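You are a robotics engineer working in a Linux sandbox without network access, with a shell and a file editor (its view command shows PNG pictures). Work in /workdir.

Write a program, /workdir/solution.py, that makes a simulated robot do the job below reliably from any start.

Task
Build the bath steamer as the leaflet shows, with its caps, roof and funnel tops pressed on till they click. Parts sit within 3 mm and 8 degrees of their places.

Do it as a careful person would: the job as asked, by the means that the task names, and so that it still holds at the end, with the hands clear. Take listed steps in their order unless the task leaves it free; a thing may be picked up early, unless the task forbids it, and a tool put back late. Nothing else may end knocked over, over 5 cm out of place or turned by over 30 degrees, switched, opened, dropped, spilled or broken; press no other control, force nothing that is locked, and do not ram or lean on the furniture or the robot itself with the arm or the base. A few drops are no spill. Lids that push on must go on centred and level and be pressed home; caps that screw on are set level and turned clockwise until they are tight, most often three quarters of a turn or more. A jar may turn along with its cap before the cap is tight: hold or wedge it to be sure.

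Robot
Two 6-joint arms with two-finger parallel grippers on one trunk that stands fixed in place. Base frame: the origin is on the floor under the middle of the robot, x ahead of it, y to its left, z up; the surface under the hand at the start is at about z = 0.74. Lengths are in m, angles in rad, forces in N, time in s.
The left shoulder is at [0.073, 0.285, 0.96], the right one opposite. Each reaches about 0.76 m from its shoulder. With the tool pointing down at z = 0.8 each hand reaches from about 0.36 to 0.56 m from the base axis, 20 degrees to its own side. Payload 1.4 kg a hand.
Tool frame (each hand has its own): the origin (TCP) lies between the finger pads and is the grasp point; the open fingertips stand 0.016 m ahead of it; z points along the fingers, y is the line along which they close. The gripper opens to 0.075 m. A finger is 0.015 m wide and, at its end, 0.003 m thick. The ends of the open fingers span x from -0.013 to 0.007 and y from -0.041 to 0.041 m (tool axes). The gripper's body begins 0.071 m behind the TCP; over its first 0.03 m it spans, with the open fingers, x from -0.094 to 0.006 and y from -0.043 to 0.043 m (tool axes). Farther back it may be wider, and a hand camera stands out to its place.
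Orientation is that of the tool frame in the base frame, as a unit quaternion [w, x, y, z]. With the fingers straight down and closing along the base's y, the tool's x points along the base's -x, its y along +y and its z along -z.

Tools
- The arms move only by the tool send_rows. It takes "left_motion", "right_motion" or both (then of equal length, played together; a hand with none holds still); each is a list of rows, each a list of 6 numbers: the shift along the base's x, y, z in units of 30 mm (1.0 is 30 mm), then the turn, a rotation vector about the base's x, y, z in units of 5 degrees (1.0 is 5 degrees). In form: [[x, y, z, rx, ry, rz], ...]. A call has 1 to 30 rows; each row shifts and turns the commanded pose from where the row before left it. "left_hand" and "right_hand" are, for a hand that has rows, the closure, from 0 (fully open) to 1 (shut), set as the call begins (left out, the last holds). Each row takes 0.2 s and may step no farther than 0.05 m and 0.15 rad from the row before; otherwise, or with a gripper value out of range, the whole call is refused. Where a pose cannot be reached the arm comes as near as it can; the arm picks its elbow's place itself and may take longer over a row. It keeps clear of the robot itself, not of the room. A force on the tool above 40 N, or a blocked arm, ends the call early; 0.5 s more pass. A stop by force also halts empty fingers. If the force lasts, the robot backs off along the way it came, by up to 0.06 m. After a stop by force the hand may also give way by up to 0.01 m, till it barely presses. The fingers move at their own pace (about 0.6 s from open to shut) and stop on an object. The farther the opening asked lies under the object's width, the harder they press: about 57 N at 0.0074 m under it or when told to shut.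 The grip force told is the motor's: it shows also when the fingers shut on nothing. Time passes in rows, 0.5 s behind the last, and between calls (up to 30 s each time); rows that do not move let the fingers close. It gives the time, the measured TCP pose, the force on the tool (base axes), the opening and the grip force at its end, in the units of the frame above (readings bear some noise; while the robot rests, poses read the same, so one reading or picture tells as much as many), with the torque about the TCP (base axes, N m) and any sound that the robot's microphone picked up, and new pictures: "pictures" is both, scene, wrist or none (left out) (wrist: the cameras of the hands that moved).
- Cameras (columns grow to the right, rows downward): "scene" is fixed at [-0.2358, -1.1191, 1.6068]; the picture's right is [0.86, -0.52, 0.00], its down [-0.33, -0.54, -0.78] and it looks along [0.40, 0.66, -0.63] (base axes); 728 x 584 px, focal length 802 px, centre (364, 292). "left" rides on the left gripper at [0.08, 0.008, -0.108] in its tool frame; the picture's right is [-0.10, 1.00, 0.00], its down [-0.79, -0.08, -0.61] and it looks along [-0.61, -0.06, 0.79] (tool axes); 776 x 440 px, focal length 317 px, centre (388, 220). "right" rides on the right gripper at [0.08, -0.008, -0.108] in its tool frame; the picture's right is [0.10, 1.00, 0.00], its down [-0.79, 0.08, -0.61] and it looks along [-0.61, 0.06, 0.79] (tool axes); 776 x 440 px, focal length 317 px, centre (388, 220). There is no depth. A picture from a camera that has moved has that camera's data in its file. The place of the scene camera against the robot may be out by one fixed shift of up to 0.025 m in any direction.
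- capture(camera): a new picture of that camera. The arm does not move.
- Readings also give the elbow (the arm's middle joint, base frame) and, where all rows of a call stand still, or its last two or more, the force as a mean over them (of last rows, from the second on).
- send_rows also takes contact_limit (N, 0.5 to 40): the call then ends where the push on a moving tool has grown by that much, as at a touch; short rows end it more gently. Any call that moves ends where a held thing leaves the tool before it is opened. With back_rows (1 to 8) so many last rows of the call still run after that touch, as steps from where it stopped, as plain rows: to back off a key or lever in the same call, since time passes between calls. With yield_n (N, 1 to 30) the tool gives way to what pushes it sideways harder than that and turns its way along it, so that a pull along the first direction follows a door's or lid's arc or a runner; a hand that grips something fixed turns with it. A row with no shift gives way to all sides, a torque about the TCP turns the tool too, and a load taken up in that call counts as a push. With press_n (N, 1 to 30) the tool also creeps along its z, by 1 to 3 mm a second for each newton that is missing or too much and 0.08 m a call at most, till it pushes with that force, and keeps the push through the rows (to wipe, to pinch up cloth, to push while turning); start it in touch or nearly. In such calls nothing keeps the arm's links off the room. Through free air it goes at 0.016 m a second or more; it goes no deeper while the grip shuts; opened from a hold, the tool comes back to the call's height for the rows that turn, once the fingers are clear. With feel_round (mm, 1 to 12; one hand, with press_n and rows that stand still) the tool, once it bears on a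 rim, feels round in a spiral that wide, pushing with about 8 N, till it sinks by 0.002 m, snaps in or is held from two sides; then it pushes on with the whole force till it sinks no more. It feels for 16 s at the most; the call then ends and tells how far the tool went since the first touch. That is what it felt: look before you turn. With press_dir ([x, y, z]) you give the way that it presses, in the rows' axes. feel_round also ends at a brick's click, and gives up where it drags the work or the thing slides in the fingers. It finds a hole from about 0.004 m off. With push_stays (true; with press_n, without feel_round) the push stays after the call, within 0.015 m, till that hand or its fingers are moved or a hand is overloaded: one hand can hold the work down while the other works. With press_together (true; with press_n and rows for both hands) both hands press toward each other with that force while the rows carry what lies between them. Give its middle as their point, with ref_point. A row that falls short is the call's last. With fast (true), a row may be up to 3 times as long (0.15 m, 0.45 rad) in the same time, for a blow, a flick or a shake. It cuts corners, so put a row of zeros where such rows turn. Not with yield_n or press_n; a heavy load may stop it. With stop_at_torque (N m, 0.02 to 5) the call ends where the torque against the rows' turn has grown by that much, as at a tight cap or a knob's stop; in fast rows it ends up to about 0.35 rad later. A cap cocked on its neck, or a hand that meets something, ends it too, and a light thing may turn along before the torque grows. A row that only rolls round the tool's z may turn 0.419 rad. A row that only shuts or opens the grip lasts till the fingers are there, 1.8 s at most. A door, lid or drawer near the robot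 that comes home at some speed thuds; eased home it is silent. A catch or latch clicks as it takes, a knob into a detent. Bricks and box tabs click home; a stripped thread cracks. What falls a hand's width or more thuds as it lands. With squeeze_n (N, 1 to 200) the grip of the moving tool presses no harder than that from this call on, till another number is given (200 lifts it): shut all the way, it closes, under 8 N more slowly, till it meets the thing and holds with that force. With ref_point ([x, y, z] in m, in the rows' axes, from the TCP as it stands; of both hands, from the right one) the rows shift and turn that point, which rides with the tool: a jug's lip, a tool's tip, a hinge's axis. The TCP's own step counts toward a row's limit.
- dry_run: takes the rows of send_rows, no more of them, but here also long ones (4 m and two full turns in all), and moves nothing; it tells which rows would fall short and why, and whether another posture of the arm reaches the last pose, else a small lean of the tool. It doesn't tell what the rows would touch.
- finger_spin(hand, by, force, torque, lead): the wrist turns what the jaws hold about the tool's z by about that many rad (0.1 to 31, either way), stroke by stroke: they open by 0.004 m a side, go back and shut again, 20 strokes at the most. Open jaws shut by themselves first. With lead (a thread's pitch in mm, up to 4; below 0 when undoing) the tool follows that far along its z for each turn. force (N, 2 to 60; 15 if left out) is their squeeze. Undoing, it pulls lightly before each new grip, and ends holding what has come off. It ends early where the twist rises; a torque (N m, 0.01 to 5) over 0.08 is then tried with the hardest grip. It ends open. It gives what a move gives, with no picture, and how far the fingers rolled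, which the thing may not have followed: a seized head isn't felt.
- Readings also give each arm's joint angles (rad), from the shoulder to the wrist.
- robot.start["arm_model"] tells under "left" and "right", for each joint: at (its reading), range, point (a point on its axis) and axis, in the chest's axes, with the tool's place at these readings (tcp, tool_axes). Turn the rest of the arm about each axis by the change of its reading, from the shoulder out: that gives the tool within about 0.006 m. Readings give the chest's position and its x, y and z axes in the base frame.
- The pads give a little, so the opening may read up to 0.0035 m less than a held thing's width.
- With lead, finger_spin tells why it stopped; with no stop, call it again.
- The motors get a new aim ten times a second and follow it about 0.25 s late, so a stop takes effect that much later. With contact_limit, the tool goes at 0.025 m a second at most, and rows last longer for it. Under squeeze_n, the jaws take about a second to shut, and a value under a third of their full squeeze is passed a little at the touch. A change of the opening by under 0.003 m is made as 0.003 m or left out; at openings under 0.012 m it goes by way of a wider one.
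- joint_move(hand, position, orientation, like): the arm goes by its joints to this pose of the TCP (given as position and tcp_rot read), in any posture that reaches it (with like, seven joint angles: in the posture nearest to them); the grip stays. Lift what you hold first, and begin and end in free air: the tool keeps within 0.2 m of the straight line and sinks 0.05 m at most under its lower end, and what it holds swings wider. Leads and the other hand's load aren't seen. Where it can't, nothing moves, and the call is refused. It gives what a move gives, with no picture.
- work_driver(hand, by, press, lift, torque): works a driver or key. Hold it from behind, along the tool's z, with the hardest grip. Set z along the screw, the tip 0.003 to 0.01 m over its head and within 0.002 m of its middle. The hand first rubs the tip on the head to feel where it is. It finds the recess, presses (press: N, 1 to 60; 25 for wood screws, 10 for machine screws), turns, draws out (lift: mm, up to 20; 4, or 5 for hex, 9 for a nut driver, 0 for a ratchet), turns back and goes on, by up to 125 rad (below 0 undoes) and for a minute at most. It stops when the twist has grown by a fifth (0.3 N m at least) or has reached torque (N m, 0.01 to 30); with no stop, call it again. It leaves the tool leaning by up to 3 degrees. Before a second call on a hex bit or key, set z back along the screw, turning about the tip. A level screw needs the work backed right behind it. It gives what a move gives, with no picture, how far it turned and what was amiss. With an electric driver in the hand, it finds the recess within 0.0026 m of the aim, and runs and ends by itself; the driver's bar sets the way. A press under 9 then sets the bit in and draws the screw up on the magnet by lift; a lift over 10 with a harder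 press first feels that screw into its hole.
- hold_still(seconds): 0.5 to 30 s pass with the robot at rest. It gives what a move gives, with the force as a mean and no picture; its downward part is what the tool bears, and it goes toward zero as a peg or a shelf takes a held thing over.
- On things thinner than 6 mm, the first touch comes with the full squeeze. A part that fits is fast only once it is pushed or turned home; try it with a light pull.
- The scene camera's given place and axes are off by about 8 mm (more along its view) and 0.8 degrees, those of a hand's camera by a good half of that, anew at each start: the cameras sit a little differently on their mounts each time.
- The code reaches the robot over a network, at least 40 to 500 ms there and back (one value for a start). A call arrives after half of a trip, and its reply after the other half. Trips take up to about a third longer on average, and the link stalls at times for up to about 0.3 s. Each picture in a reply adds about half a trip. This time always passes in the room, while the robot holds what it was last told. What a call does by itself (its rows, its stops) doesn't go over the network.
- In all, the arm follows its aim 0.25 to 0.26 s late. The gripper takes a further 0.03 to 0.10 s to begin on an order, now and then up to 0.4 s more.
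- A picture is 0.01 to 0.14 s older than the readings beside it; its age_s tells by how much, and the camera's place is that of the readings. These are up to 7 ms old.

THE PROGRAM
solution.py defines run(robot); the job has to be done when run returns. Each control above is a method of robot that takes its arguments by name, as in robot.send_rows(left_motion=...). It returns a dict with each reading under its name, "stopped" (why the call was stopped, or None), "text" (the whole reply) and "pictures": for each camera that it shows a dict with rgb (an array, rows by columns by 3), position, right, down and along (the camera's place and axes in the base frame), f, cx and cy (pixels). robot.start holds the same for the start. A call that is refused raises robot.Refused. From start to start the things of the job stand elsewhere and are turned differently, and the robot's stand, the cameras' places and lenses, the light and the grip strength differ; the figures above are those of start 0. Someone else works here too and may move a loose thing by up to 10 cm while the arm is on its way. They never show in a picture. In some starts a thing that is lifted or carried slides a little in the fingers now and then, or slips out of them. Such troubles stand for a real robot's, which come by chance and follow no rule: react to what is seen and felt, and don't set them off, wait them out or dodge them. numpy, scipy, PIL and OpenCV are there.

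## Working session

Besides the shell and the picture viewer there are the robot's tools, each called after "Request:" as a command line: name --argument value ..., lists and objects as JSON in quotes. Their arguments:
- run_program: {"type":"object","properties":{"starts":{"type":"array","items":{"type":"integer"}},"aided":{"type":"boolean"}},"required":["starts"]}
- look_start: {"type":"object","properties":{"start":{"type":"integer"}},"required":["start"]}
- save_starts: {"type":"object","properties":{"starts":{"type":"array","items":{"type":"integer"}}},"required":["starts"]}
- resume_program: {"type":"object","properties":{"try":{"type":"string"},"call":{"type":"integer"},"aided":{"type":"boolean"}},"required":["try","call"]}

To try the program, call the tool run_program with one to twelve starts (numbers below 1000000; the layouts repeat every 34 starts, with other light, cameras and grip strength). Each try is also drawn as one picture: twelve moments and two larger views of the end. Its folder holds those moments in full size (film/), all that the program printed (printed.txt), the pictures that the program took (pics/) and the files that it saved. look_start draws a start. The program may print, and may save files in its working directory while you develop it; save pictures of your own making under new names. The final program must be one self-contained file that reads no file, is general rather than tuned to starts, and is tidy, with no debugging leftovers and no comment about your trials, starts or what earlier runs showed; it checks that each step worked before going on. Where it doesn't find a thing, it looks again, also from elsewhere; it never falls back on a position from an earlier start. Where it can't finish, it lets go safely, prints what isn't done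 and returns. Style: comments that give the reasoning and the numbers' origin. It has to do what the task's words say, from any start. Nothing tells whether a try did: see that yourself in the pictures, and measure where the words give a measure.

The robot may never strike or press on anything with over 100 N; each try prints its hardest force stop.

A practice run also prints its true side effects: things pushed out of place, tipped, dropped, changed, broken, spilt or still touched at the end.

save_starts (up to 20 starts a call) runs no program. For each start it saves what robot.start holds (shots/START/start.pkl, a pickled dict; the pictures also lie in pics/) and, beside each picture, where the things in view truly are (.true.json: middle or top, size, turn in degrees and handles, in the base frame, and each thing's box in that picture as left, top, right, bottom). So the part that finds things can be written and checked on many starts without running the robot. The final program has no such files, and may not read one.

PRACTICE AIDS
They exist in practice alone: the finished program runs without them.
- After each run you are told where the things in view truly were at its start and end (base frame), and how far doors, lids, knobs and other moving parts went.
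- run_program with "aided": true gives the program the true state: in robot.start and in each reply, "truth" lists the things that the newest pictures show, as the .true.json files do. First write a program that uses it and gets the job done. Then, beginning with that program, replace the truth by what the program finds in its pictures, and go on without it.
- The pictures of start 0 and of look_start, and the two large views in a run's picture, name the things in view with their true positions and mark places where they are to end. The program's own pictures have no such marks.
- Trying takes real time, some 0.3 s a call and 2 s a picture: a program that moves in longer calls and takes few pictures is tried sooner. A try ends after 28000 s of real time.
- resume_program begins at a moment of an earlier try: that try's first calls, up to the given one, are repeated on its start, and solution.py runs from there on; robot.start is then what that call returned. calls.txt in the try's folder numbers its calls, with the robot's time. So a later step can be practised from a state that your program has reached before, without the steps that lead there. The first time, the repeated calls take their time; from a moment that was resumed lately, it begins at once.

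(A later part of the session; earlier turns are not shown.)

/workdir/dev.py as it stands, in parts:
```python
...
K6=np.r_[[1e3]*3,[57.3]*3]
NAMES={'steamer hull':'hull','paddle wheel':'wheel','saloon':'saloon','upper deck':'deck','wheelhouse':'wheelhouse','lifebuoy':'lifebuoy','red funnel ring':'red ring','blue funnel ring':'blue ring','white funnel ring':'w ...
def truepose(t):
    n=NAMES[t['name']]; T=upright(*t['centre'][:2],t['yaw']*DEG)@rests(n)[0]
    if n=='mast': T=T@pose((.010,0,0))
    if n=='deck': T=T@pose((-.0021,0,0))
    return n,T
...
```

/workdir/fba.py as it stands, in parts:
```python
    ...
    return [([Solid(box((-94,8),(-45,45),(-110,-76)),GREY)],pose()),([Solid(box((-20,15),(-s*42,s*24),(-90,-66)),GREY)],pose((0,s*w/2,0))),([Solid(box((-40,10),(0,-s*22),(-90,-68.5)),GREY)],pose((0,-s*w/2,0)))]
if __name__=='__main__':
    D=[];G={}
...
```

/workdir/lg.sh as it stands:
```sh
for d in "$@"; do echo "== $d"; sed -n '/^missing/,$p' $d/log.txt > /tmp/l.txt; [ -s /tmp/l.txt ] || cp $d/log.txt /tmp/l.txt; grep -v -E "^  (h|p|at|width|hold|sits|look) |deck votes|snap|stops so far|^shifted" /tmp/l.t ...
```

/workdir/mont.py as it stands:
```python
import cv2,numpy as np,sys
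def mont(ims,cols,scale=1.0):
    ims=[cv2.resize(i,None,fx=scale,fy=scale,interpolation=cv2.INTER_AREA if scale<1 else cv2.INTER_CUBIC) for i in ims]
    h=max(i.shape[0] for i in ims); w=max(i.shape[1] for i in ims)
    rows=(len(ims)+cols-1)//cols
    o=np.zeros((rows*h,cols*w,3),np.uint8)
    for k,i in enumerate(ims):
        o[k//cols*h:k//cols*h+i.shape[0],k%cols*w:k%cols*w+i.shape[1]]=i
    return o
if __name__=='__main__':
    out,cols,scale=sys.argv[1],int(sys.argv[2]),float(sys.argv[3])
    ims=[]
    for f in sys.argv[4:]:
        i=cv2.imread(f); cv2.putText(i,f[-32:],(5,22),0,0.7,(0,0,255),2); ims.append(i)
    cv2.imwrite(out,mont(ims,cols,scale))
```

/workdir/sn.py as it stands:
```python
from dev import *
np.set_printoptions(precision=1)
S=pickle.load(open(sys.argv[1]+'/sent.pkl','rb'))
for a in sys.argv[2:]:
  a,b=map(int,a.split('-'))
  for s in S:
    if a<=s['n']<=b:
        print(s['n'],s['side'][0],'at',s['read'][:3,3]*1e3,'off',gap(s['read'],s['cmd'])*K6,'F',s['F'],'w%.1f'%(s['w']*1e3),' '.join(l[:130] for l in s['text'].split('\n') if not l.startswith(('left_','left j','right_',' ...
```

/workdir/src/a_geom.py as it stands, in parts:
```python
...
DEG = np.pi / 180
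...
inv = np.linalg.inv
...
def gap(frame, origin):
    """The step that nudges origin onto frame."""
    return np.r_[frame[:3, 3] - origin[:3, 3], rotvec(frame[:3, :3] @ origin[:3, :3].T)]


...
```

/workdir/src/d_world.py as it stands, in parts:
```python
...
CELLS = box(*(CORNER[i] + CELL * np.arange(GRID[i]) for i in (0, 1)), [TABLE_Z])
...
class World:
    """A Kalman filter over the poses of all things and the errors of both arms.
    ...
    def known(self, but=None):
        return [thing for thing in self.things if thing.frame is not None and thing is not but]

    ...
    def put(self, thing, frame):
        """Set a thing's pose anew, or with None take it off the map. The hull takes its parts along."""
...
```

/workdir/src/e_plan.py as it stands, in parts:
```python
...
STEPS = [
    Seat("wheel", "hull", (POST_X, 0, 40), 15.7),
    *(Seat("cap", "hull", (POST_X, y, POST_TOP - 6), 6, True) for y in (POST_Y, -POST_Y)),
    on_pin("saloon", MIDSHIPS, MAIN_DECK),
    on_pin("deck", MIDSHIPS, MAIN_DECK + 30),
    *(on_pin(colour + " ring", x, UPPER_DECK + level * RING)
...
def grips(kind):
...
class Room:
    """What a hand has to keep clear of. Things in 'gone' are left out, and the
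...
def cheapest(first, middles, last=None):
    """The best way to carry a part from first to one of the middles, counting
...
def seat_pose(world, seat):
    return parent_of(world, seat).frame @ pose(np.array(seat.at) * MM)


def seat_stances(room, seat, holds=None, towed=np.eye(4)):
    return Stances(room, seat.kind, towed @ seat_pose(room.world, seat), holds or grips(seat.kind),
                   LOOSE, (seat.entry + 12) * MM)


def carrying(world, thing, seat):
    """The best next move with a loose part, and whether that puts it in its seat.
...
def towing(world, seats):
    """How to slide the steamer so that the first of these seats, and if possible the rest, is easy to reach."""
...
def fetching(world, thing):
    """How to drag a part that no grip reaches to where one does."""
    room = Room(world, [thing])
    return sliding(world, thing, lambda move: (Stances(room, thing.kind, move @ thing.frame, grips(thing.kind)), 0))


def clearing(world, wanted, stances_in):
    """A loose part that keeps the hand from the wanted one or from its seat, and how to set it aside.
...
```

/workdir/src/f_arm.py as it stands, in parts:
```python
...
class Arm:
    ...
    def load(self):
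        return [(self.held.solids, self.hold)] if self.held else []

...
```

```bash
cd /workdir && cat > t4.py <<'EOF'
from dev import *
def tiltof(T): return round(np.arctan2(-T[2,0],-T[2,2])/DEG)
def mk(s):
    W=World(); tr={}
    for f in glob.glob(f'shots/{s}/pics/*.true.json'):
        for t in json.load(open(f))['things']: tr[t['name'],tuple(t['centre'])]=t
    for t in tr.values():
        if t['name'] not in NAMES: continue
        n,T=truepose(t); th=next(x for x in W.things if x.kind==n and x.frame is None); W.put(th,T)
    W.bare[:]=(CELLS[:,1]<max(.42,max(t.frame[1,3] for t in W.known())+.1))&(CELLS[:,0]>min(t.frame[0,3] for t in W.known())-.04)
    return W
f=lambda p:'%.1f%s%d/%d'%(p.cost,p.side[0],tiltof(p.pick),tiltof(p.place)) if p.cost<np.inf else 'X'
def seatit(W,th,seat):
    F=seat_pose(W,seat); th.seat=seat; th.berth=inv(W.hull.frame)@F; W.put(th,F)
if __name__=='__main__':
  for s in map(int,sys.argv[1:]):
    t0=time.time(); W=mk(s); out=[]
    for i,seat in enumerate(STEPS):
        th=next(x for x in W.things if x.kind==seat.kind and not x.seat)
        for k in range(4):
            b=cheapest(None,[seat_stances(Room(W,[th]),seat)])
            if b.cost>6:
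                p=towing(W,STEPS[i:]); out.append('TOW(%s %s) %s'%(seat.kind,f(b),f(p)))
                if p.cost<b.cost-1:
                    M=p.place@inv(p.pick); out[-1]+=str((gap(M@W.hull.frame,W.hull.frame)*K6)[[0,1,5]].round())
                    W.put(W.hull,M@W.hull.frame)
            if th.frame is None: break
            p,d=carrying(W,th,seat)
            if d and p.cost<np.inf:
                if p.cost>5: out.append(seat.kind+' '+f(p))
                break
            if p.cost<np.inf: out.append('relay %s %s'%(seat.kind,f(p))); th.frame=p.place@inv(p.grip.frame); continue
            b=cheapest(None,[seat_stances(Room(W,[th]),seat)])
            blocked=functools.partial(seat_stances,seat=seat) if b.cost==np.inf else functools.partial(Stances,kind=th.kind,frame=th.frame,holds=grips(th.kind))
            o,p=clearing(W,th,blocked)
            if o: out.append('CLEAR %s for %s %s'%(o,th,f(p))); o.frame=p.place@inv(p.grip.frame); continue
            if b.cost==np.inf: out.append('NOACCESS %s'%th); break
            p=fetching(W,th); out.append('FETCH %s %s'%(th,f(p)))
            if p.cost==np.inf: break
            M=p.place@inv(p.pick); out[-1]+=str((gap(M@th.frame,th.frame)*K6)[[0,1,5]].round()); th.frame=M@th.frame
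        seatit(W,th,seat)
    print(s,'%.0fs'%(time.time()-t0),'; '.join(out),flush=True)
EOF
(OMP_NUM_THREADS=1 nice -n 19 python3 t4.py $(seq 0 33) > t4.out 2>&1 &) ; sleep 20; cat t4.out
```

```text
0 19s relay deck 2.0l8/8
```

Request:
run_program --starts '[0,1,4,6,7,8]' --aided true

```text
start 0: the program ran to its end; ended at 984 s after 436 calls; force stops 0; side effects: none; picture: runs/019_start0/film.png
truly, at the start (base frame, m): steamer hull middle [0.371, -0.192, 0.806], turned -91.0 degrees; paddle wheel middle [0.3, 0.052, 0.766], turned -79.0 degrees; saloon middle [0.51, 0.072, 0.755], turned -103.0 degrees; upper deck middle [0.285, 0.21, 0.753], turned 140.0 degrees; wheelhouse middle [0.265, -0.218, 0.757], turned 24.0 degrees; lifebuoy middle [0.481, -0.363, 0.745], turned -177.0 degrees; red funnel ring middle [0.212, -0.296, 0.748], turned 99.0 degrees; blue funnel ring middle [0.273, -0.401, 0.748], turned -9.0 degrees; white funnel ring middle [0.468, -0.064, 0.748], turned 37.0 degrees; white funnel ring middle [0.293, -0.494, 0.748], turned 63.0 degrees; blue funnel ring middle [0.569, -0.233, 0.748], turned 34.0 degrees; red funnel ring middle [0.492, -0.443, 0.748], turned -118.0 degrees; toy captain middle [0.194, -0.563, 0.763], turned 11.0 degrees; toy sailor middle [0.491, -0.284, 0.763], turned 21.0 degrees; mast middle [0.347, -0.494, 0.788], turned -87.0 degrees; bearing cap middle [0.404, 0.23, 0.746], turned 113.0 degrees
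truly, at the end (base frame, m): steamer hull middle [0.371, -0.191, 0.806], turned -91.0 degrees; paddle wheel middle [0.375, -0.041, 0.78], turned -91.0 degrees; saloon middle [0.372, -0.163, 0.791], turned -91.0 degrees; upper deck middle [0.372, -0.166, 0.819], turned -91.0 degrees; lifebuoy middle [0.374, -0.099, 0.82], turned -123.0 degrees; blue funnel ring middle [0.372, -0.138, 0.855], turned -3.0 degrees; red funnel ring middle [0.373, -0.138, 0.823], turned 126.0 degrees; toy captain middle [0.346, -0.283, 0.799], turned 12.0 degrees; toy sailor middle [0.392, -0.284, 0.799], turned 131.0 degrees; mast middle [0.368, -0.315, 0.824], turned -91.0 degrees; bearing cap middle [0.413, -0.041, 0.792], turned -151.0 degrees; bearing cap middle [0.337, -0.039, 0.792], turned -39.0 degrees; wheelhouse roof middle [0.371, -0.23, 0.851], turned -97.0 degrees; funnel top middle [0.372, -0.138, 0.872], turned 51.0 degrees

start 1: the program ran to its end; ended at 828 s after 425 calls; force stops 0; side effects: none; picture: runs/019_start1/film.png
truly, at the start (base frame, m): steamer hull middle [0.399, -0.069, 0.806], turned -92.0 degrees; paddle wheel middle [0.222, 0.067, 0.766], turned 180.0 degrees; saloon middle [0.487, 0.299, 0.755], turned 178.0 degrees; upper deck middle [0.294, 0.31, 0.753], turned 84.0 degrees; wheelhouse middle [0.311, 0.158, 0.757], turned 2.0 degrees; lifebuoy middle [0.514, -0.387, 0.745], turned -38.0 degrees; red funnel ring middle [0.307, -0.174, 0.748], turned 57.0 degrees; blue funnel ring middle [0.491, -0.217, 0.748], turned -94.0 degrees; white funnel ring middle [0.251, -0.217, 0.748], turned 116.0 degrees; white funnel ring middle [0.504, -0.109, 0.748], turned -3.0 degrees; blue funnel ring middle [0.234, -0.052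, 0.748], turned -99.0 degrees; red funnel ring middle [0.456, -0.267, 0.748], turned 81.0 degrees; toy captain middle [0.37, -0.282, 0.763], turned -151.0 degrees; toy sailor middle [0.302, -0.005, 0.763], turned -162.0 degrees; mast middle [0.5, -0.447, 0.788], turned 180.0 degrees; bearing cap middle [0.505, 0.223, 0.746], turned 149.0 degrees
truly, at the end (base frame, m): steamer hull middle [0.399, -0.069, 0.806], turned -92.0 degrees; paddle wheel middle [0.406, 0.082, 0.78], turned 88.0 degrees; saloon middle [0.401, -0.042, 0.791], turned 88.0 degrees; upper deck middle [0.401, -0.045, 0.819], turned -92.0 degrees; wheelhouse middle [0.399, -0.109, 0.832], turned 138.0 degrees; lifebuoy middle [0.404, 0.022, 0.82], turned -36.0 degrees; red funnel ring middle [0.401, -0.016, 0.823], turned -31.0 degrees; blue funnel ring middle [0.399, -0.066, 0.823], turned -168.0 degrees; white funnel ring middle [0.399, -0.066, 0.839], turned 74.0 degrees; white funnel ring middle [0.402, -0.016, 0.839], turned -63.0 degrees; blue funnel ring middle [0.402, -0.017, 0.855], turned -136.0 degrees; red funnel ring middle [0.4, -0.066, 0.855], turned 157.0 degrees; toy captain middle [0.373, -0.161, 0.799], turned 71.0 degrees; toy sailor middle [0.419, -0.162, 0.799], turned -85.0 degrees; mast middle [0.394, -0.192, 0.824], turned -91.0 degrees; bearing cap middle [0.368, 0.083, 0.792], turned -106.0 degrees

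start 4: the program ran to its end; ended at 2226 s after 703 calls; force stops 0; side effects: none; picture: runs/019_start4/film.png
truly, at the start (base frame, m): steamer hull middle [0.403, -0.058, 0.806], turned -90.0 degrees; paddle wheel middle [0.415, 0.198, 0.766], turned -12.0 degrees; saloon middle [0.545, 0.038, 0.755], turned 56.0 degrees; upper deck middle [0.309, 0.243, 0.753], turned -105.0 degrees; wheelhouse middle [0.241, -0.166, 0.757], turned -178.0 degrees; lifebuoy middle [0.313, -0.172, 0.745], turned 154.0 degrees; red funnel ring middle [0.595, -0.381, 0.748], turned 147.0 degrees; blue funnel ring middle [0.312, -0.265, 0.748], turned -8.0 degrees; white funnel ring middle [0.289, -0.095, 0.748], turned -49.0 degrees; white funnel ring middle [0.409, -0.322, 0.748], turned -26.0 degrees; blue funnel ring middle [0.305, -0.431, 0.748], turned 105.0 degrees; red funnel ring middle [0.234, -0.348, 0.748], turned 0.0 degrees; toy captain middle [0.506, -0.252, 0.763], turned -168.0 degrees; toy sailor middle [0.244, -0.228, 0.763], turned 48.0 degrees; mast middle [0.229, -0.398, 0.788], turned -151.0 degrees; bearing cap middle [0.531, 0.167, 0.746], turned -100.0 degrees
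truly, at the end (base frame, m): steamer hull middle [0.403, -0.058, 0.806], turned -91.0 degrees; paddle wheel middle [0.406, 0.093, 0.781], turned -90.0 degrees; saloon middle [0.403, -0.03, 0.791], turned 90.0 degrees; upper deck middle [0.404, -0.033, 0.819], turned -89.0 degrees; toy captain middle [0.506, -0.252, 0.763], turned -168.0 degrees; mast middle [0.188, -0.333, 0.754], turned -153.0 degrees; bearing cap middle [0.367, 0.094, 0.792], turned 2.0 degrees
Not done: mast, lifebuoy, sailor, captain

start 6: the program ran to its end; ended at 903 s after 484 calls; force stops 1, the hardest at 41 N; side effects: none; picture: runs/019_start6/film.png
truly, at the start (base frame, m): steamer hull middle [0.478, -0.057, 0.806], turned -87.0 degrees; paddle wheel middle [0.571, 0.211, 0.766], turned -124.0 degrees; saloon middle [0.6, 0.361, 0.755], turned -179.0 degrees; upper deck middle [0.363, 0.347, 0.753], turned -69.0 degrees; wheelhouse middle [0.37, 0.124, 0.757], turned -117.0 degrees; lifebuoy middle [0.641, 0.064, 0.745], turned -20.0 degrees; red funnel ring middle [0.623, -0.023, 0.748], turned 41.0 degrees; blue funnel ring middle [0.584, -0.333, 0.748], turned -95.0 degrees; white funnel ring middle [0.507, -0.377, 0.748], turned 24.0 degrees; white funnel ring middle [0.329, -0.379, 0.748], turned 96.0 degrees; blue funnel ring middle [0.666, -0.17, 0.748], turned 174.0 degrees; red funnel ring middle [0.555, -0.489, 0.748], turned 34.0 degrees; toy captain middle [0.342, -0.019, 0.763], turned 103.0 degrees; toy sailor middle [0.376, -0.413, 0.763], turned -121.0 degrees; mast middle [0.586, -0.118, 0.788], turned -175.0 degrees; bearing cap middle [0.346, 0.021, 0.746], turned 178.0 degrees
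truly, at the end (base frame, m): steamer hull middle [0.481, -0.06, 0.806], turned -88.0 degrees; paddle wheel middle [0.476, 0.091, 0.78], turned 92.0 degrees; saloon middle [0.48, -0.031, 0.791], turned 93.0 degrees; upper deck middle [0.48, -0.035, 0.819], turned -87.0 degrees; wheelhouse middle [0.484, -0.097, 0.832], turned -85.0 degrees; lifebuoy middle [0.476, 0.032, 0.82], turned -39.0 degrees; red funnel ring middle [0.481, -0.058, 0.855], turned 31.0 degrees; blue funnel ring middle [0.481, -0.058, 0.823], turned -55.0 degrees; white funnel ring middle [0.479, -0.007, 0.839], turned 135.0 degrees; white funnel ring middle [0.481, -0.057, 0.839], turned 91.0 degrees; blue funnel ring middle [0.479, -0.008, 0.855], turned 152.0 degrees; red funnel ring middle [0.478, -0.007, 0.823], turned 178.0 degrees; toy captain middle [0.462, -0.152, 0.799], turned -84.0 degrees; toy sailor middle [0.507, -0.152, 0.799], turned -83.0 degrees; mast middle [0.492, -0.172, 0.823], turned -93.0 degrees; bearing cap middle [0.438, 0.09, 0.792], turned -87.0 degrees

start 7: the program ran to its end; ended at 926 s after 517 calls; force stops 0; side effects: none; picture: runs/019_start7/film.png
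truly, at the start (base frame, m): steamer hull middle [0.493, -0.157, 0.806], turned -92.0 degrees; paddle wheel middle [0.485, 0.069, 0.766], turned -65.0 degrees; saloon middle [0.59, 0.139, 0.755], turned -91.0 degrees; upper deck middle [0.381, 0.149, 0.753], turned -95.0 degrees; wheelhouse middle [0.312, -0.204, 0.757], turned 6.0 degrees; lifebuoy middle [0.396, -0.13, 0.745], turned 47.0 degrees; red funnel ring middle [0.335, -0.477, 0.748], turned -47.0 degrees; blue funnel ring middle [0.398, -0.206, 0.748], turned 127.0 degrees; white funnel ring middle [0.515, -0.395, 0.748], turned 53.0 degrees; white funnel ring middle [0.683, -0.145, 0.748], turned -45.0 degrees; blue funnel ring middle [0.636, -0.417, 0.748], turned 66.0 degrees; red funnel ring middle [0.336, -0.289, 0.748], turned -36.0 degrees; toy captain middle [0.588, -0.168, 0.763], turned 151.0 degrees; toy sailor middle [0.43, -0.447, 0.763], turned -16.0 degrees; mast middle [0.562, -0.596, 0.788], turned 25.0 degrees; bearing cap middle [0.65, 0.058, 0.746], turned 14.0 degrees
truly, at the end (base frame, m): steamer hull middle [0.471, -0.168, 0.806], turned -101.0 degrees; paddle wheel middle [0.498, -0.019, 0.78], turned -101.0 degrees; saloon middle [0.475, -0.14, 0.791], turned 79.0 degrees; upper deck middle [0.475, -0.143, 0.819], turned -101.0 degrees; wheelhouse middle [0.463, -0.205, 0.832], turned 172.0 degrees; lifebuoy middle [0.489, -0.078, 0.82], turned 44.0 degrees; red funnel ring middle [0.481, -0.116, 0.823], turned 106.0 degrees; white funnel ring middle [0.481, -0.116, 0.839], turned 172.0 degrees; white funnel ring middle [0.471, -0.165, 0.839], turned -77.0 degrees; blue funnel ring middle [0.481, -0.116, 0.855], turned 136.0 degrees; red funnel ring middle [0.471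, -0.165, 0.855], turned 118.0 degrees; toy captain middle [0.431, -0.255, 0.799], turned 46.0 degrees; toy sailor middle [0.477, -0.262, 0.799], turned 128.0 degrees; mast middle [0.448, -0.289, 0.824], turned -100.0 degrees; bearing cap middle [0.461, -0.012, 0.792], turned 13.0 degrees; bearing cap middle [0.536, -0.026, 0.792], turned 106.0 degrees

start 8: the program crashed; ended at 109 s after 27 calls; force stops 0; side effects: ut boat wheel is still touched; picture: runs/019_start8/film.png
truly, at the start (base frame, m): steamer hull middle [0.497, -0.119, 0.806], turned -83.0 degrees; paddle wheel middle [0.472, 0.109, 0.766], turned 102.0 degrees; saloon middle [0.574, 0.173, 0.755], turned -97.0 degrees; upper deck middle [0.332, 0.207, 0.753], turned 116.0 degrees; wheelhouse middle [0.384, 0.02, 0.757], turned -158.0 degrees; lifebuoy middle [0.438, -0.395, 0.745], turned 137.0 degrees; red funnel ring middle [0.651, -0.407, 0.748], turned 171.0 degrees; blue funnel ring middle [0.695, -0.094, 0.748], turned 143.0 degrees; white funnel ring middle [0.642, -0.311, 0.748], turned -6.0 degrees; white funnel ring middle [0.545, -0.398, 0.748], turned -96.0 degrees; blue funnel ring middle [0.386, -0.22, 0.748], turned -68.0 degrees; red funnel ring middle [0.59, -0.322, 0.748], turned -60.0 degrees; toy captain middle [0.395, -0.078, 0.763], turned 150.0 degrees; toy sailor middle [0.305, -0.137, 0.763], turned -33.0 degrees; mast middle [0.6, -0.466, 0.788], turned -155.0 degrees; bearing cap middle [0.392, 0.346, 0.746], turned 83.0 degrees
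truly, at the end (base frame, m): steamer hull middle [0.568, -0.095, 0.806], turned -85.0 degrees; paddle wheel middle [0.471, 0.109, 0.785], turned 102.0 degrees; saloon middle [0.574, 0.173, 0.755], turned -97.0 degrees; upper deck middle [0.332, 0.207, 0.753], turned 116.0 degrees; wheelhouse middle [0.384, 0.02, 0.757], turned -158.0 degrees; lifebuoy middle [0.438, -0.395, 0.745], turned 137.0 degrees; red funnel ring middle [0.651, -0.407, 0.748], turned 171.0 degrees; blue funnel ring middle [0.695, -0.094, 0.748], turned 143.0 degrees; white funnel ring middle [0.642, -0.311, 0.748], turned -6.0 degrees; white funnel ring middle [0.545, -0.398, 0.748], turned -96.0 degrees; blue funnel ring middle [0.386, -0.22, 0.748], turned -68.0 degrees; red funnel ring middle [0.59, -0.322, 0.748], turned -60.0 degrees; toy captain middle [0.395, -0.078, 0.763], turned 150.0 degrees; toy sailor middle [0.305, -0.137, 0.763], turned -33.0 degrees; mast middle [0.6, -0.466, 0.788], turned -155.0 degrees; bearing cap middle [0.392, 0.346, 0.746], turned 83.0 degrees
Traceback (most recent call last):
  File "solution.py", line 1803, in run
    try: _run(Counted(robot))
         ~~~~^^^^^^^^^^^^^^^^
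  File "solution.py", line 1738, in run
    job.build()
    ~~~~~~~~~^^
  File "solution.py", line 1724, in build
    self.advance(seats)
    ~~~~~~~~~~~~^^^^^^^
  File "solution.py", line 1701, in advance
    return self.fit_in(seat, plan) if direct else self.set_down(plan)
           ~~~~~~~~~~~^^^^^^^^^^^^
  File "solution.py", line 1630, in fit_in
    self.approach(world.hull, lambda: aim(seat.entry + 10))
    ~~~~~~~~~~~~~^^^^^^^^^^^^^^^^^^^^^^^^^^^^^^^^^^^^^^^^^^
  File "solution.py", line 1510, in approach
    self.arm.travel(self.arm.raised(goal(), height) if height else goal(), opening, pictures="wrist")
                                    ~~~~^^
  File "solution.py", line 1630, in <lambda>
    self.approach(world.hull, lambda: aim(seat.entry + 10))
                                      ~~~^^^^^^^^^^^^^^^^^
  File "solution.py", line 1626, in aim
    tool = self.holder(seat_pose(world, seat), plan.place)
                       ~~~~~~~~~^^^^^^^^^^^^^
  File "solution.py", line 1110, in seat_pose
    return parent_of(world, seat).frame @ pose(np.array(seat.at) * MM)
           ~~~~~~~~~~~~~~~~~~~~~~~~~~~~~^~~~~~~~~~~~~~~~~~~~~~~~~~~~~~
ValueError: matmul: Input operand 0 does not have enough dimensions (has 0, gufunc core with signature (n?,k),(k,m?)->(n?,m?) requires 1)
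```

```bash
cd /workdir; cat t4.out; N=70 ./lg.sh runs/019_start4 runs/019_start8
```

```text
0 19s relay deck 2.0l8/8
1 16s 
2 21s relay cap 2.3l8/8
3 11s relay saloon 5.3l34/34
4 18s 
5 19s relay wheel 7.8l6/6; wheel 6.3r28/28; FETCH saloon 1.9l34/34[-120.    0.    0.]; relay saloon 3.0l8/8
6 14s relay deck 3.0l8/8; red ring 5.2l45/45; lifebuoy 5.2l40/40
7 47s relay saloon 10.3l50/50; relay mast 5.5r40/40
8 35s relay saloon 9.0l-26/-26; relay deck 3.0l8/8; blue ring 5.8r50/50
9 23s relay saloon 2.5l8/8; relay deck 2.0l8/8
10 25s relay wheel 3.0l6/6; relay saloon 4.3l28/28; relay deck 3.2l0/0; mast 9.2l63/63; sailor 5.7r45/45; TOW(captain X) X; NOACCESS captain
11 23s saloon 7.2r50/50
12 23s 
13 18s 
14 16s 
15 15s relay saloon 2.5l8/8
16 23s relay deck 2.0l8/8
17 20s 
18 20s 
19 17s saloon 9.0r54/54; relay deck 3.4l8/8; relay wheelhouse 1.9l8/8
20 11s saloon 5.5l50/50
21 18s FETCH saloon 3.4l45/45[-150.   60.    0.]; relay saloon 4.4l-8/-8; FETCH deck 2.9l40/40[-60.  90.  15.]; relay deck 6.7l22/22; relay wheelhouse 1.6l8/8
22 17s relay lifebuoy 4.3r8/8
23 371s cap 5.4l45/45; FETCH saloon 1.9l34/34[-120.    0.    0.]; relay deck 6.5l8/8; mast 6.8r54/54; relay lifebuoy 6.1r8/8; TOW(sailor 7.1r63/63) 3.3r34/34[-150.  -30.   -0.]; relay sailor 4.1r34/34
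24 11s 
25 19s relay wheel 4.7l15/15; relay saloon 3.6l22/22; relay deck 2.1l8/8; relay captain 3.1r22/22
26 19s relay wheel 3.4l24/6; relay saloon 8.5l45/45; relay deck 2.6l8/8; white ring 6.9r54/54; mast 9.2r63/63; sailor 5.4r45/45; TOW(captain X) X; NOACCESS captain
27 21s relay saloon 3.0l15/15
28 15s 
29 14s wheel 6.9l34/34; saloon 9.2l54/54; wheelhouse 5.4r50/50; sailor 12.0r58/58
30 12s 
31 17s relay sailor 6.7r50/50
32 17s 
33 17s cap 9.4r40/40; relay saloon 7.7l28/28; relay deck 4.4l8/8; relay mast 4.2r28/28
== runs/019_start4
missing []
mast right 2.10 True call 361 [-16, -16]
lost mast
TROUBLE 364 the mast isn't where it was
TROUBLE 404 the mast can't be found
TROUBLE 442 the mast can't be found
TROUBLE 479 the mast can't be found
TROUBLE 516 the mast can't be found
TROUBLE 553 the mast can't be found
TROUBLE 590 the mast can't be found
TROUBLE 627 the mast can't be found
TROUBLE 664 the mast can't be found
TROUBLE 701 the mast can't be found
real 2549.95 cpu 324.61 calls 703
== runs/019_start8
missing []
wheel left 1.48 True call 19 [6, 12]
lost hull
real 178.22 cpu 27.02 calls 27
```

```bash
cd /workdir && N=40 ./lg.sh runs/019_start{0,1,6,7}
```

```text
== runs/019_start0
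missing []
saloon right 1.48 True call 85 [28, 28]
deck left 2.03 False call 107 [8, 8]
captain right 2.19 True call 418 [22, 22]
real 1281.95 cpu 134.94 calls 436
== runs/019_start1
missing []
captain right 1.89 True call 403 [8, 8]
real 1100.88 cpu 129.18 calls 425
== runs/019_start6
missing []
lifebuoy left 5.20 True call 393 [40, 40]
lost lifebuoy
TROUBLE 397 the lifebuoy isn't where it was
found lifebuoy 0.72 [584.9  43.7 740. ] 1.00
captain right 2.19 True call 438 [0, 0]
  ! off 449 [ 7.6 15.2 16.2  5.7 -2.   0.7] [-1.5  1.4 21.8]
TROUBLE 450 the right arm stopped: stopped in row 4 (right hand): the force on the tool passed its limit at 41 N (the readings are from after the stop); the commanded pos
  ! off 453 [-2.5 -9.  -8.9 -2.2 -2.5 -1.1] [ 0.5 -0.6  0.5]
captain right 2.30 True call 460 [22, 22]
real 1225.24 cpu 133.76 calls 484
== runs/019_start7
missing []
cap left 3.07 True call 61 [40, 40]
saloon left 8.77 False call 84 [50, 50]
blue ring right 2.33 True call 225 [28, 28]
lost blue ring
TROUBLE 227 the blue ring isn't where it was
found blue ring 0.93 [ 635.3 -472.2  740. ] 1.00
funnel top right 6.02 True call 291 [54, 54]
  JAM 318
  JAM 337
roof right 0.46 True call 384 [8, 8]
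mast right 5.41 False call 409 [-26, -26]
captain right 2.19 True call 492 [28, 28]
real 1346.65 cpu 140.55 calls 517
```

```bash
cd /workdir && ls runs/019_start4/ | grep '^l03[56]' ; cd runs/019_start4; python3 ../../mont.py /tmp/m.jpg 2 0.55 l0361.jpg l0363.jpg l0364.jpg l0365.jpg l0366.jpg l0367.jpg
```

```text
l0361.jpg
l0363.jpg
l0364.jpg
l0365.jpg
l0366.jpg
l0367.jpg
l0368.jpg
l0369.jpg
```

View /tmp/m.jpg

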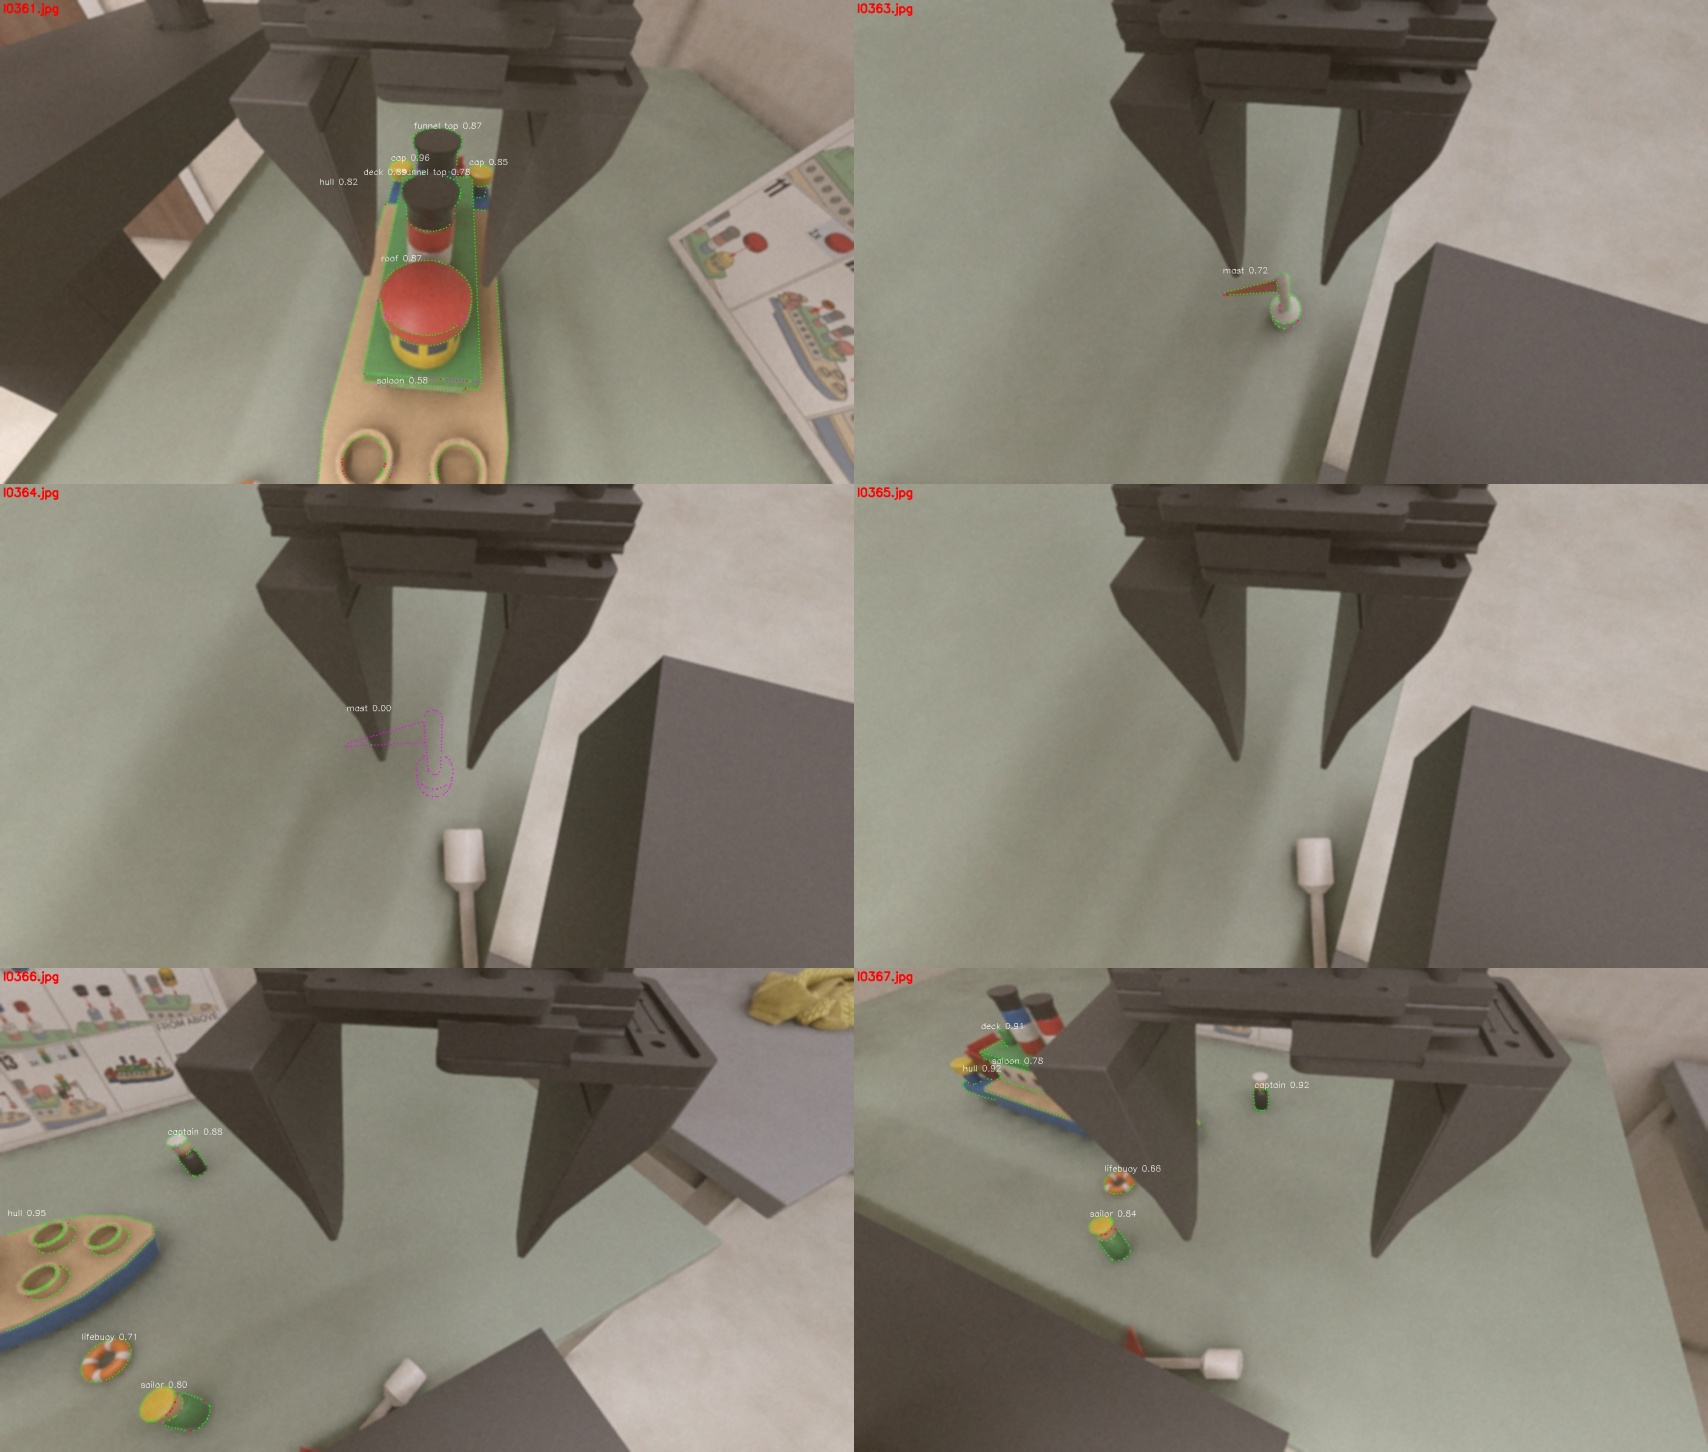

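```bash
cd /workdir && python3 sn.py runs/019_start6 438-454; cd runs/019_start6; ls l04[3-5]*; python3 ../../mont.py /tmp/m.jpg 2 0.5 l0440.jpg l0441.jpg l0448.jpg l0449.jpg l0451.jpg l0453.jpg; grep -n -A22 "call 438" log.txt | cut -c1-200
```

```text
438 r at [ 505.9 -150.7  849.5] off [-1.2 -2.5 -2.8  0.   0.4  0.1] F [ 2.1 -0.5 -0.8] w24.5 
439 r at [370.3 -41.7 926. ] off [-1.3 -2.9 -0.2 -0.1  0.4 -0.4] F [2.7 2.5 0.4] w33.7 
440 r at [344.4 -26.9 865. ] off [-0.5 -1.7  1.5 -0.1  0.1 -0.3] F [-0.7 -0.4  0.8] w33.7 
441 r at [343.3 -26.7 814.7] off [-1.  -2.1  1.7  0.2  0.1 -0.1] F [-0.3  0.7  1.1] w33.7 
442 r at [343.2 -26.8 806.2] off [-1.1 -2.5  1.4  0.2  0.1 -0.2] F [0.2 0.5 0.7] w33.7 
443 r at [344.5 -25.  767.8] off [-0.4 -2.6  0.9  0.2  0.1 -0.3] F [-0.9  0.6  1.1] w33.7 
444 r at [344.6 -24.6 767.5] off [-0.1 -2.8  0.6  0.2  0.1 -0.2] F [-0.2 -1.8  1.1] w33.7 
445 r at [344.8 -23.8 767.2] off [ 0.1 -2.   0.3 -0.   0.2 -0.2] F [-0.4 -1.2  0. ] w18.7 
446 r at [344.  -24.6 789.5] off [-0.7 -2.6 -2.  -0.3  0.4 -0.1] F [ 0.6 -0.5 -1.4] w18.7 
447 r at [ 436.9 -140.5  901.4] off [-0.5 -2.6 -0.1  0.1 -0.   0.2] F [-3.4 -1.7 -0.5] w18.7 
448 r at [ 460.9 -154.4  871.2] off [-1.3 -2.4  1.   0.3 -0.3  0.3] F [ 0.1 -0.6  0. ] w18.7 
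449 r at [ 469.7 -136.1  836.2] off [ 7.6 15.2 16.2  5.7 -2.   0.7] F [-1.5  1.4 21.8] w18.7 
450 r at [ 468.8 -130.7  837.1] off [ 8.5 27.6 26.2  9.  -2.   1.8] F [-1.7 -1.1 12.4] w18.7 stopped in row 4 (right hand): the force on the tool passed its limit at 41 N (the readings are from after the stop); the commande
451 r at [ 466.5 -137.7  855.6] off [ -2.2  -6.9 -11.5  -2.5   0.8  -0.3] F [ 0.2  0.3 -1.7] w18.7 
452 r at [ 407.8 -602.7  849.5] off [-2.2 -8.4 -7.8 -2.3 -2.6 -1. ] F [0.1 0.2 0.6] w18.7 
453 r at [ 407.5 -603.6  780. ] off [-2.5 -9.  -8.9 -2.2 -2.5 -1.1] F [ 0.5 -0.6  0.5] w18.7 
454 r at [ 406.  -595.9  774.3] off [-1.7 -3.4 -2.7 -0.7 -0.8 -0.3] F [-0.4  0.4  0. ] w18.7 
l0438.jpg
l0440.jpg
l0441.jpg
l0448.jpg
l0449.jpg
l0451.jpg
l0453.jpg
291:captain right 2.19 True call 438 [0, 0]
292-  at [ 0.4 -0.7 -0.3  0.2  0.1 -0.2] [-0.2 -1.8  1.1]
293-  width 18.70 19.40 [-0.4 -1.2  0. ]
294-  hold 0.63 [-0.3 -0.1 -0.4  0.1 -0.1  0. ]
295-  ! off 449 [ 7.6 15.2 16.2  5.7 -2.   0.7] [-1.5  1.4 21.8]
296-  hold 0.53 [-0.   0.  -0.1 -0.  -0.1 -0. ]
297-shifted hull [-1.1 -6.2 -0.8  0.5 -0.2 -0.9]
298-shifted funnel top [-0.6 -2.2  0.7  0.2 -0.   1. ]
299-  look 449 captain:0.53
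300-TROUBLE 450 the right arm stopped: stopped in row 4 (right hand): the force on the tool passed its limit at 41 N (the readings are from after the stop); the commanded pose is now the measured one
301-  hold 0.55 [ 0.1  0.  -0.1 -0.   0.  -0. ]
302-shifted hull [ 3.   4.1  0.1 -0.1 -0.  -0.2]
303-shifted funnel top [-0.7 -2.   0.9  0.2 -0.   0.5]
304-  look 451 captain:0.55
305-  ! off 453 [-2.5 -9.  -8.9 -2.2 -2.5 -1.1] [ 0.5 -0.6  0.5]
306-  hold 0.65 [-0.2 -0.   0.   0.1 -0.2  0. ]
307-  sits [-0.9 -1.1  0.1 -0.1  0.1  1.3] 0
308-captain right 2.30 True call 460 [22, 22]
309-  look 461 mast:0.54
310-  look 462 mast:0.36
311-  at [-0.7 -0.4 -0.2 -0.2 -0.3 -0.2] [ 0.2 -0.6  0.4]
312-  width 18.40 19.40 [ 1.3 -1.7  3.1]
313-  hold 0.62 [-2.  -0.   0.5 -0.1  0.1  0. ]
```

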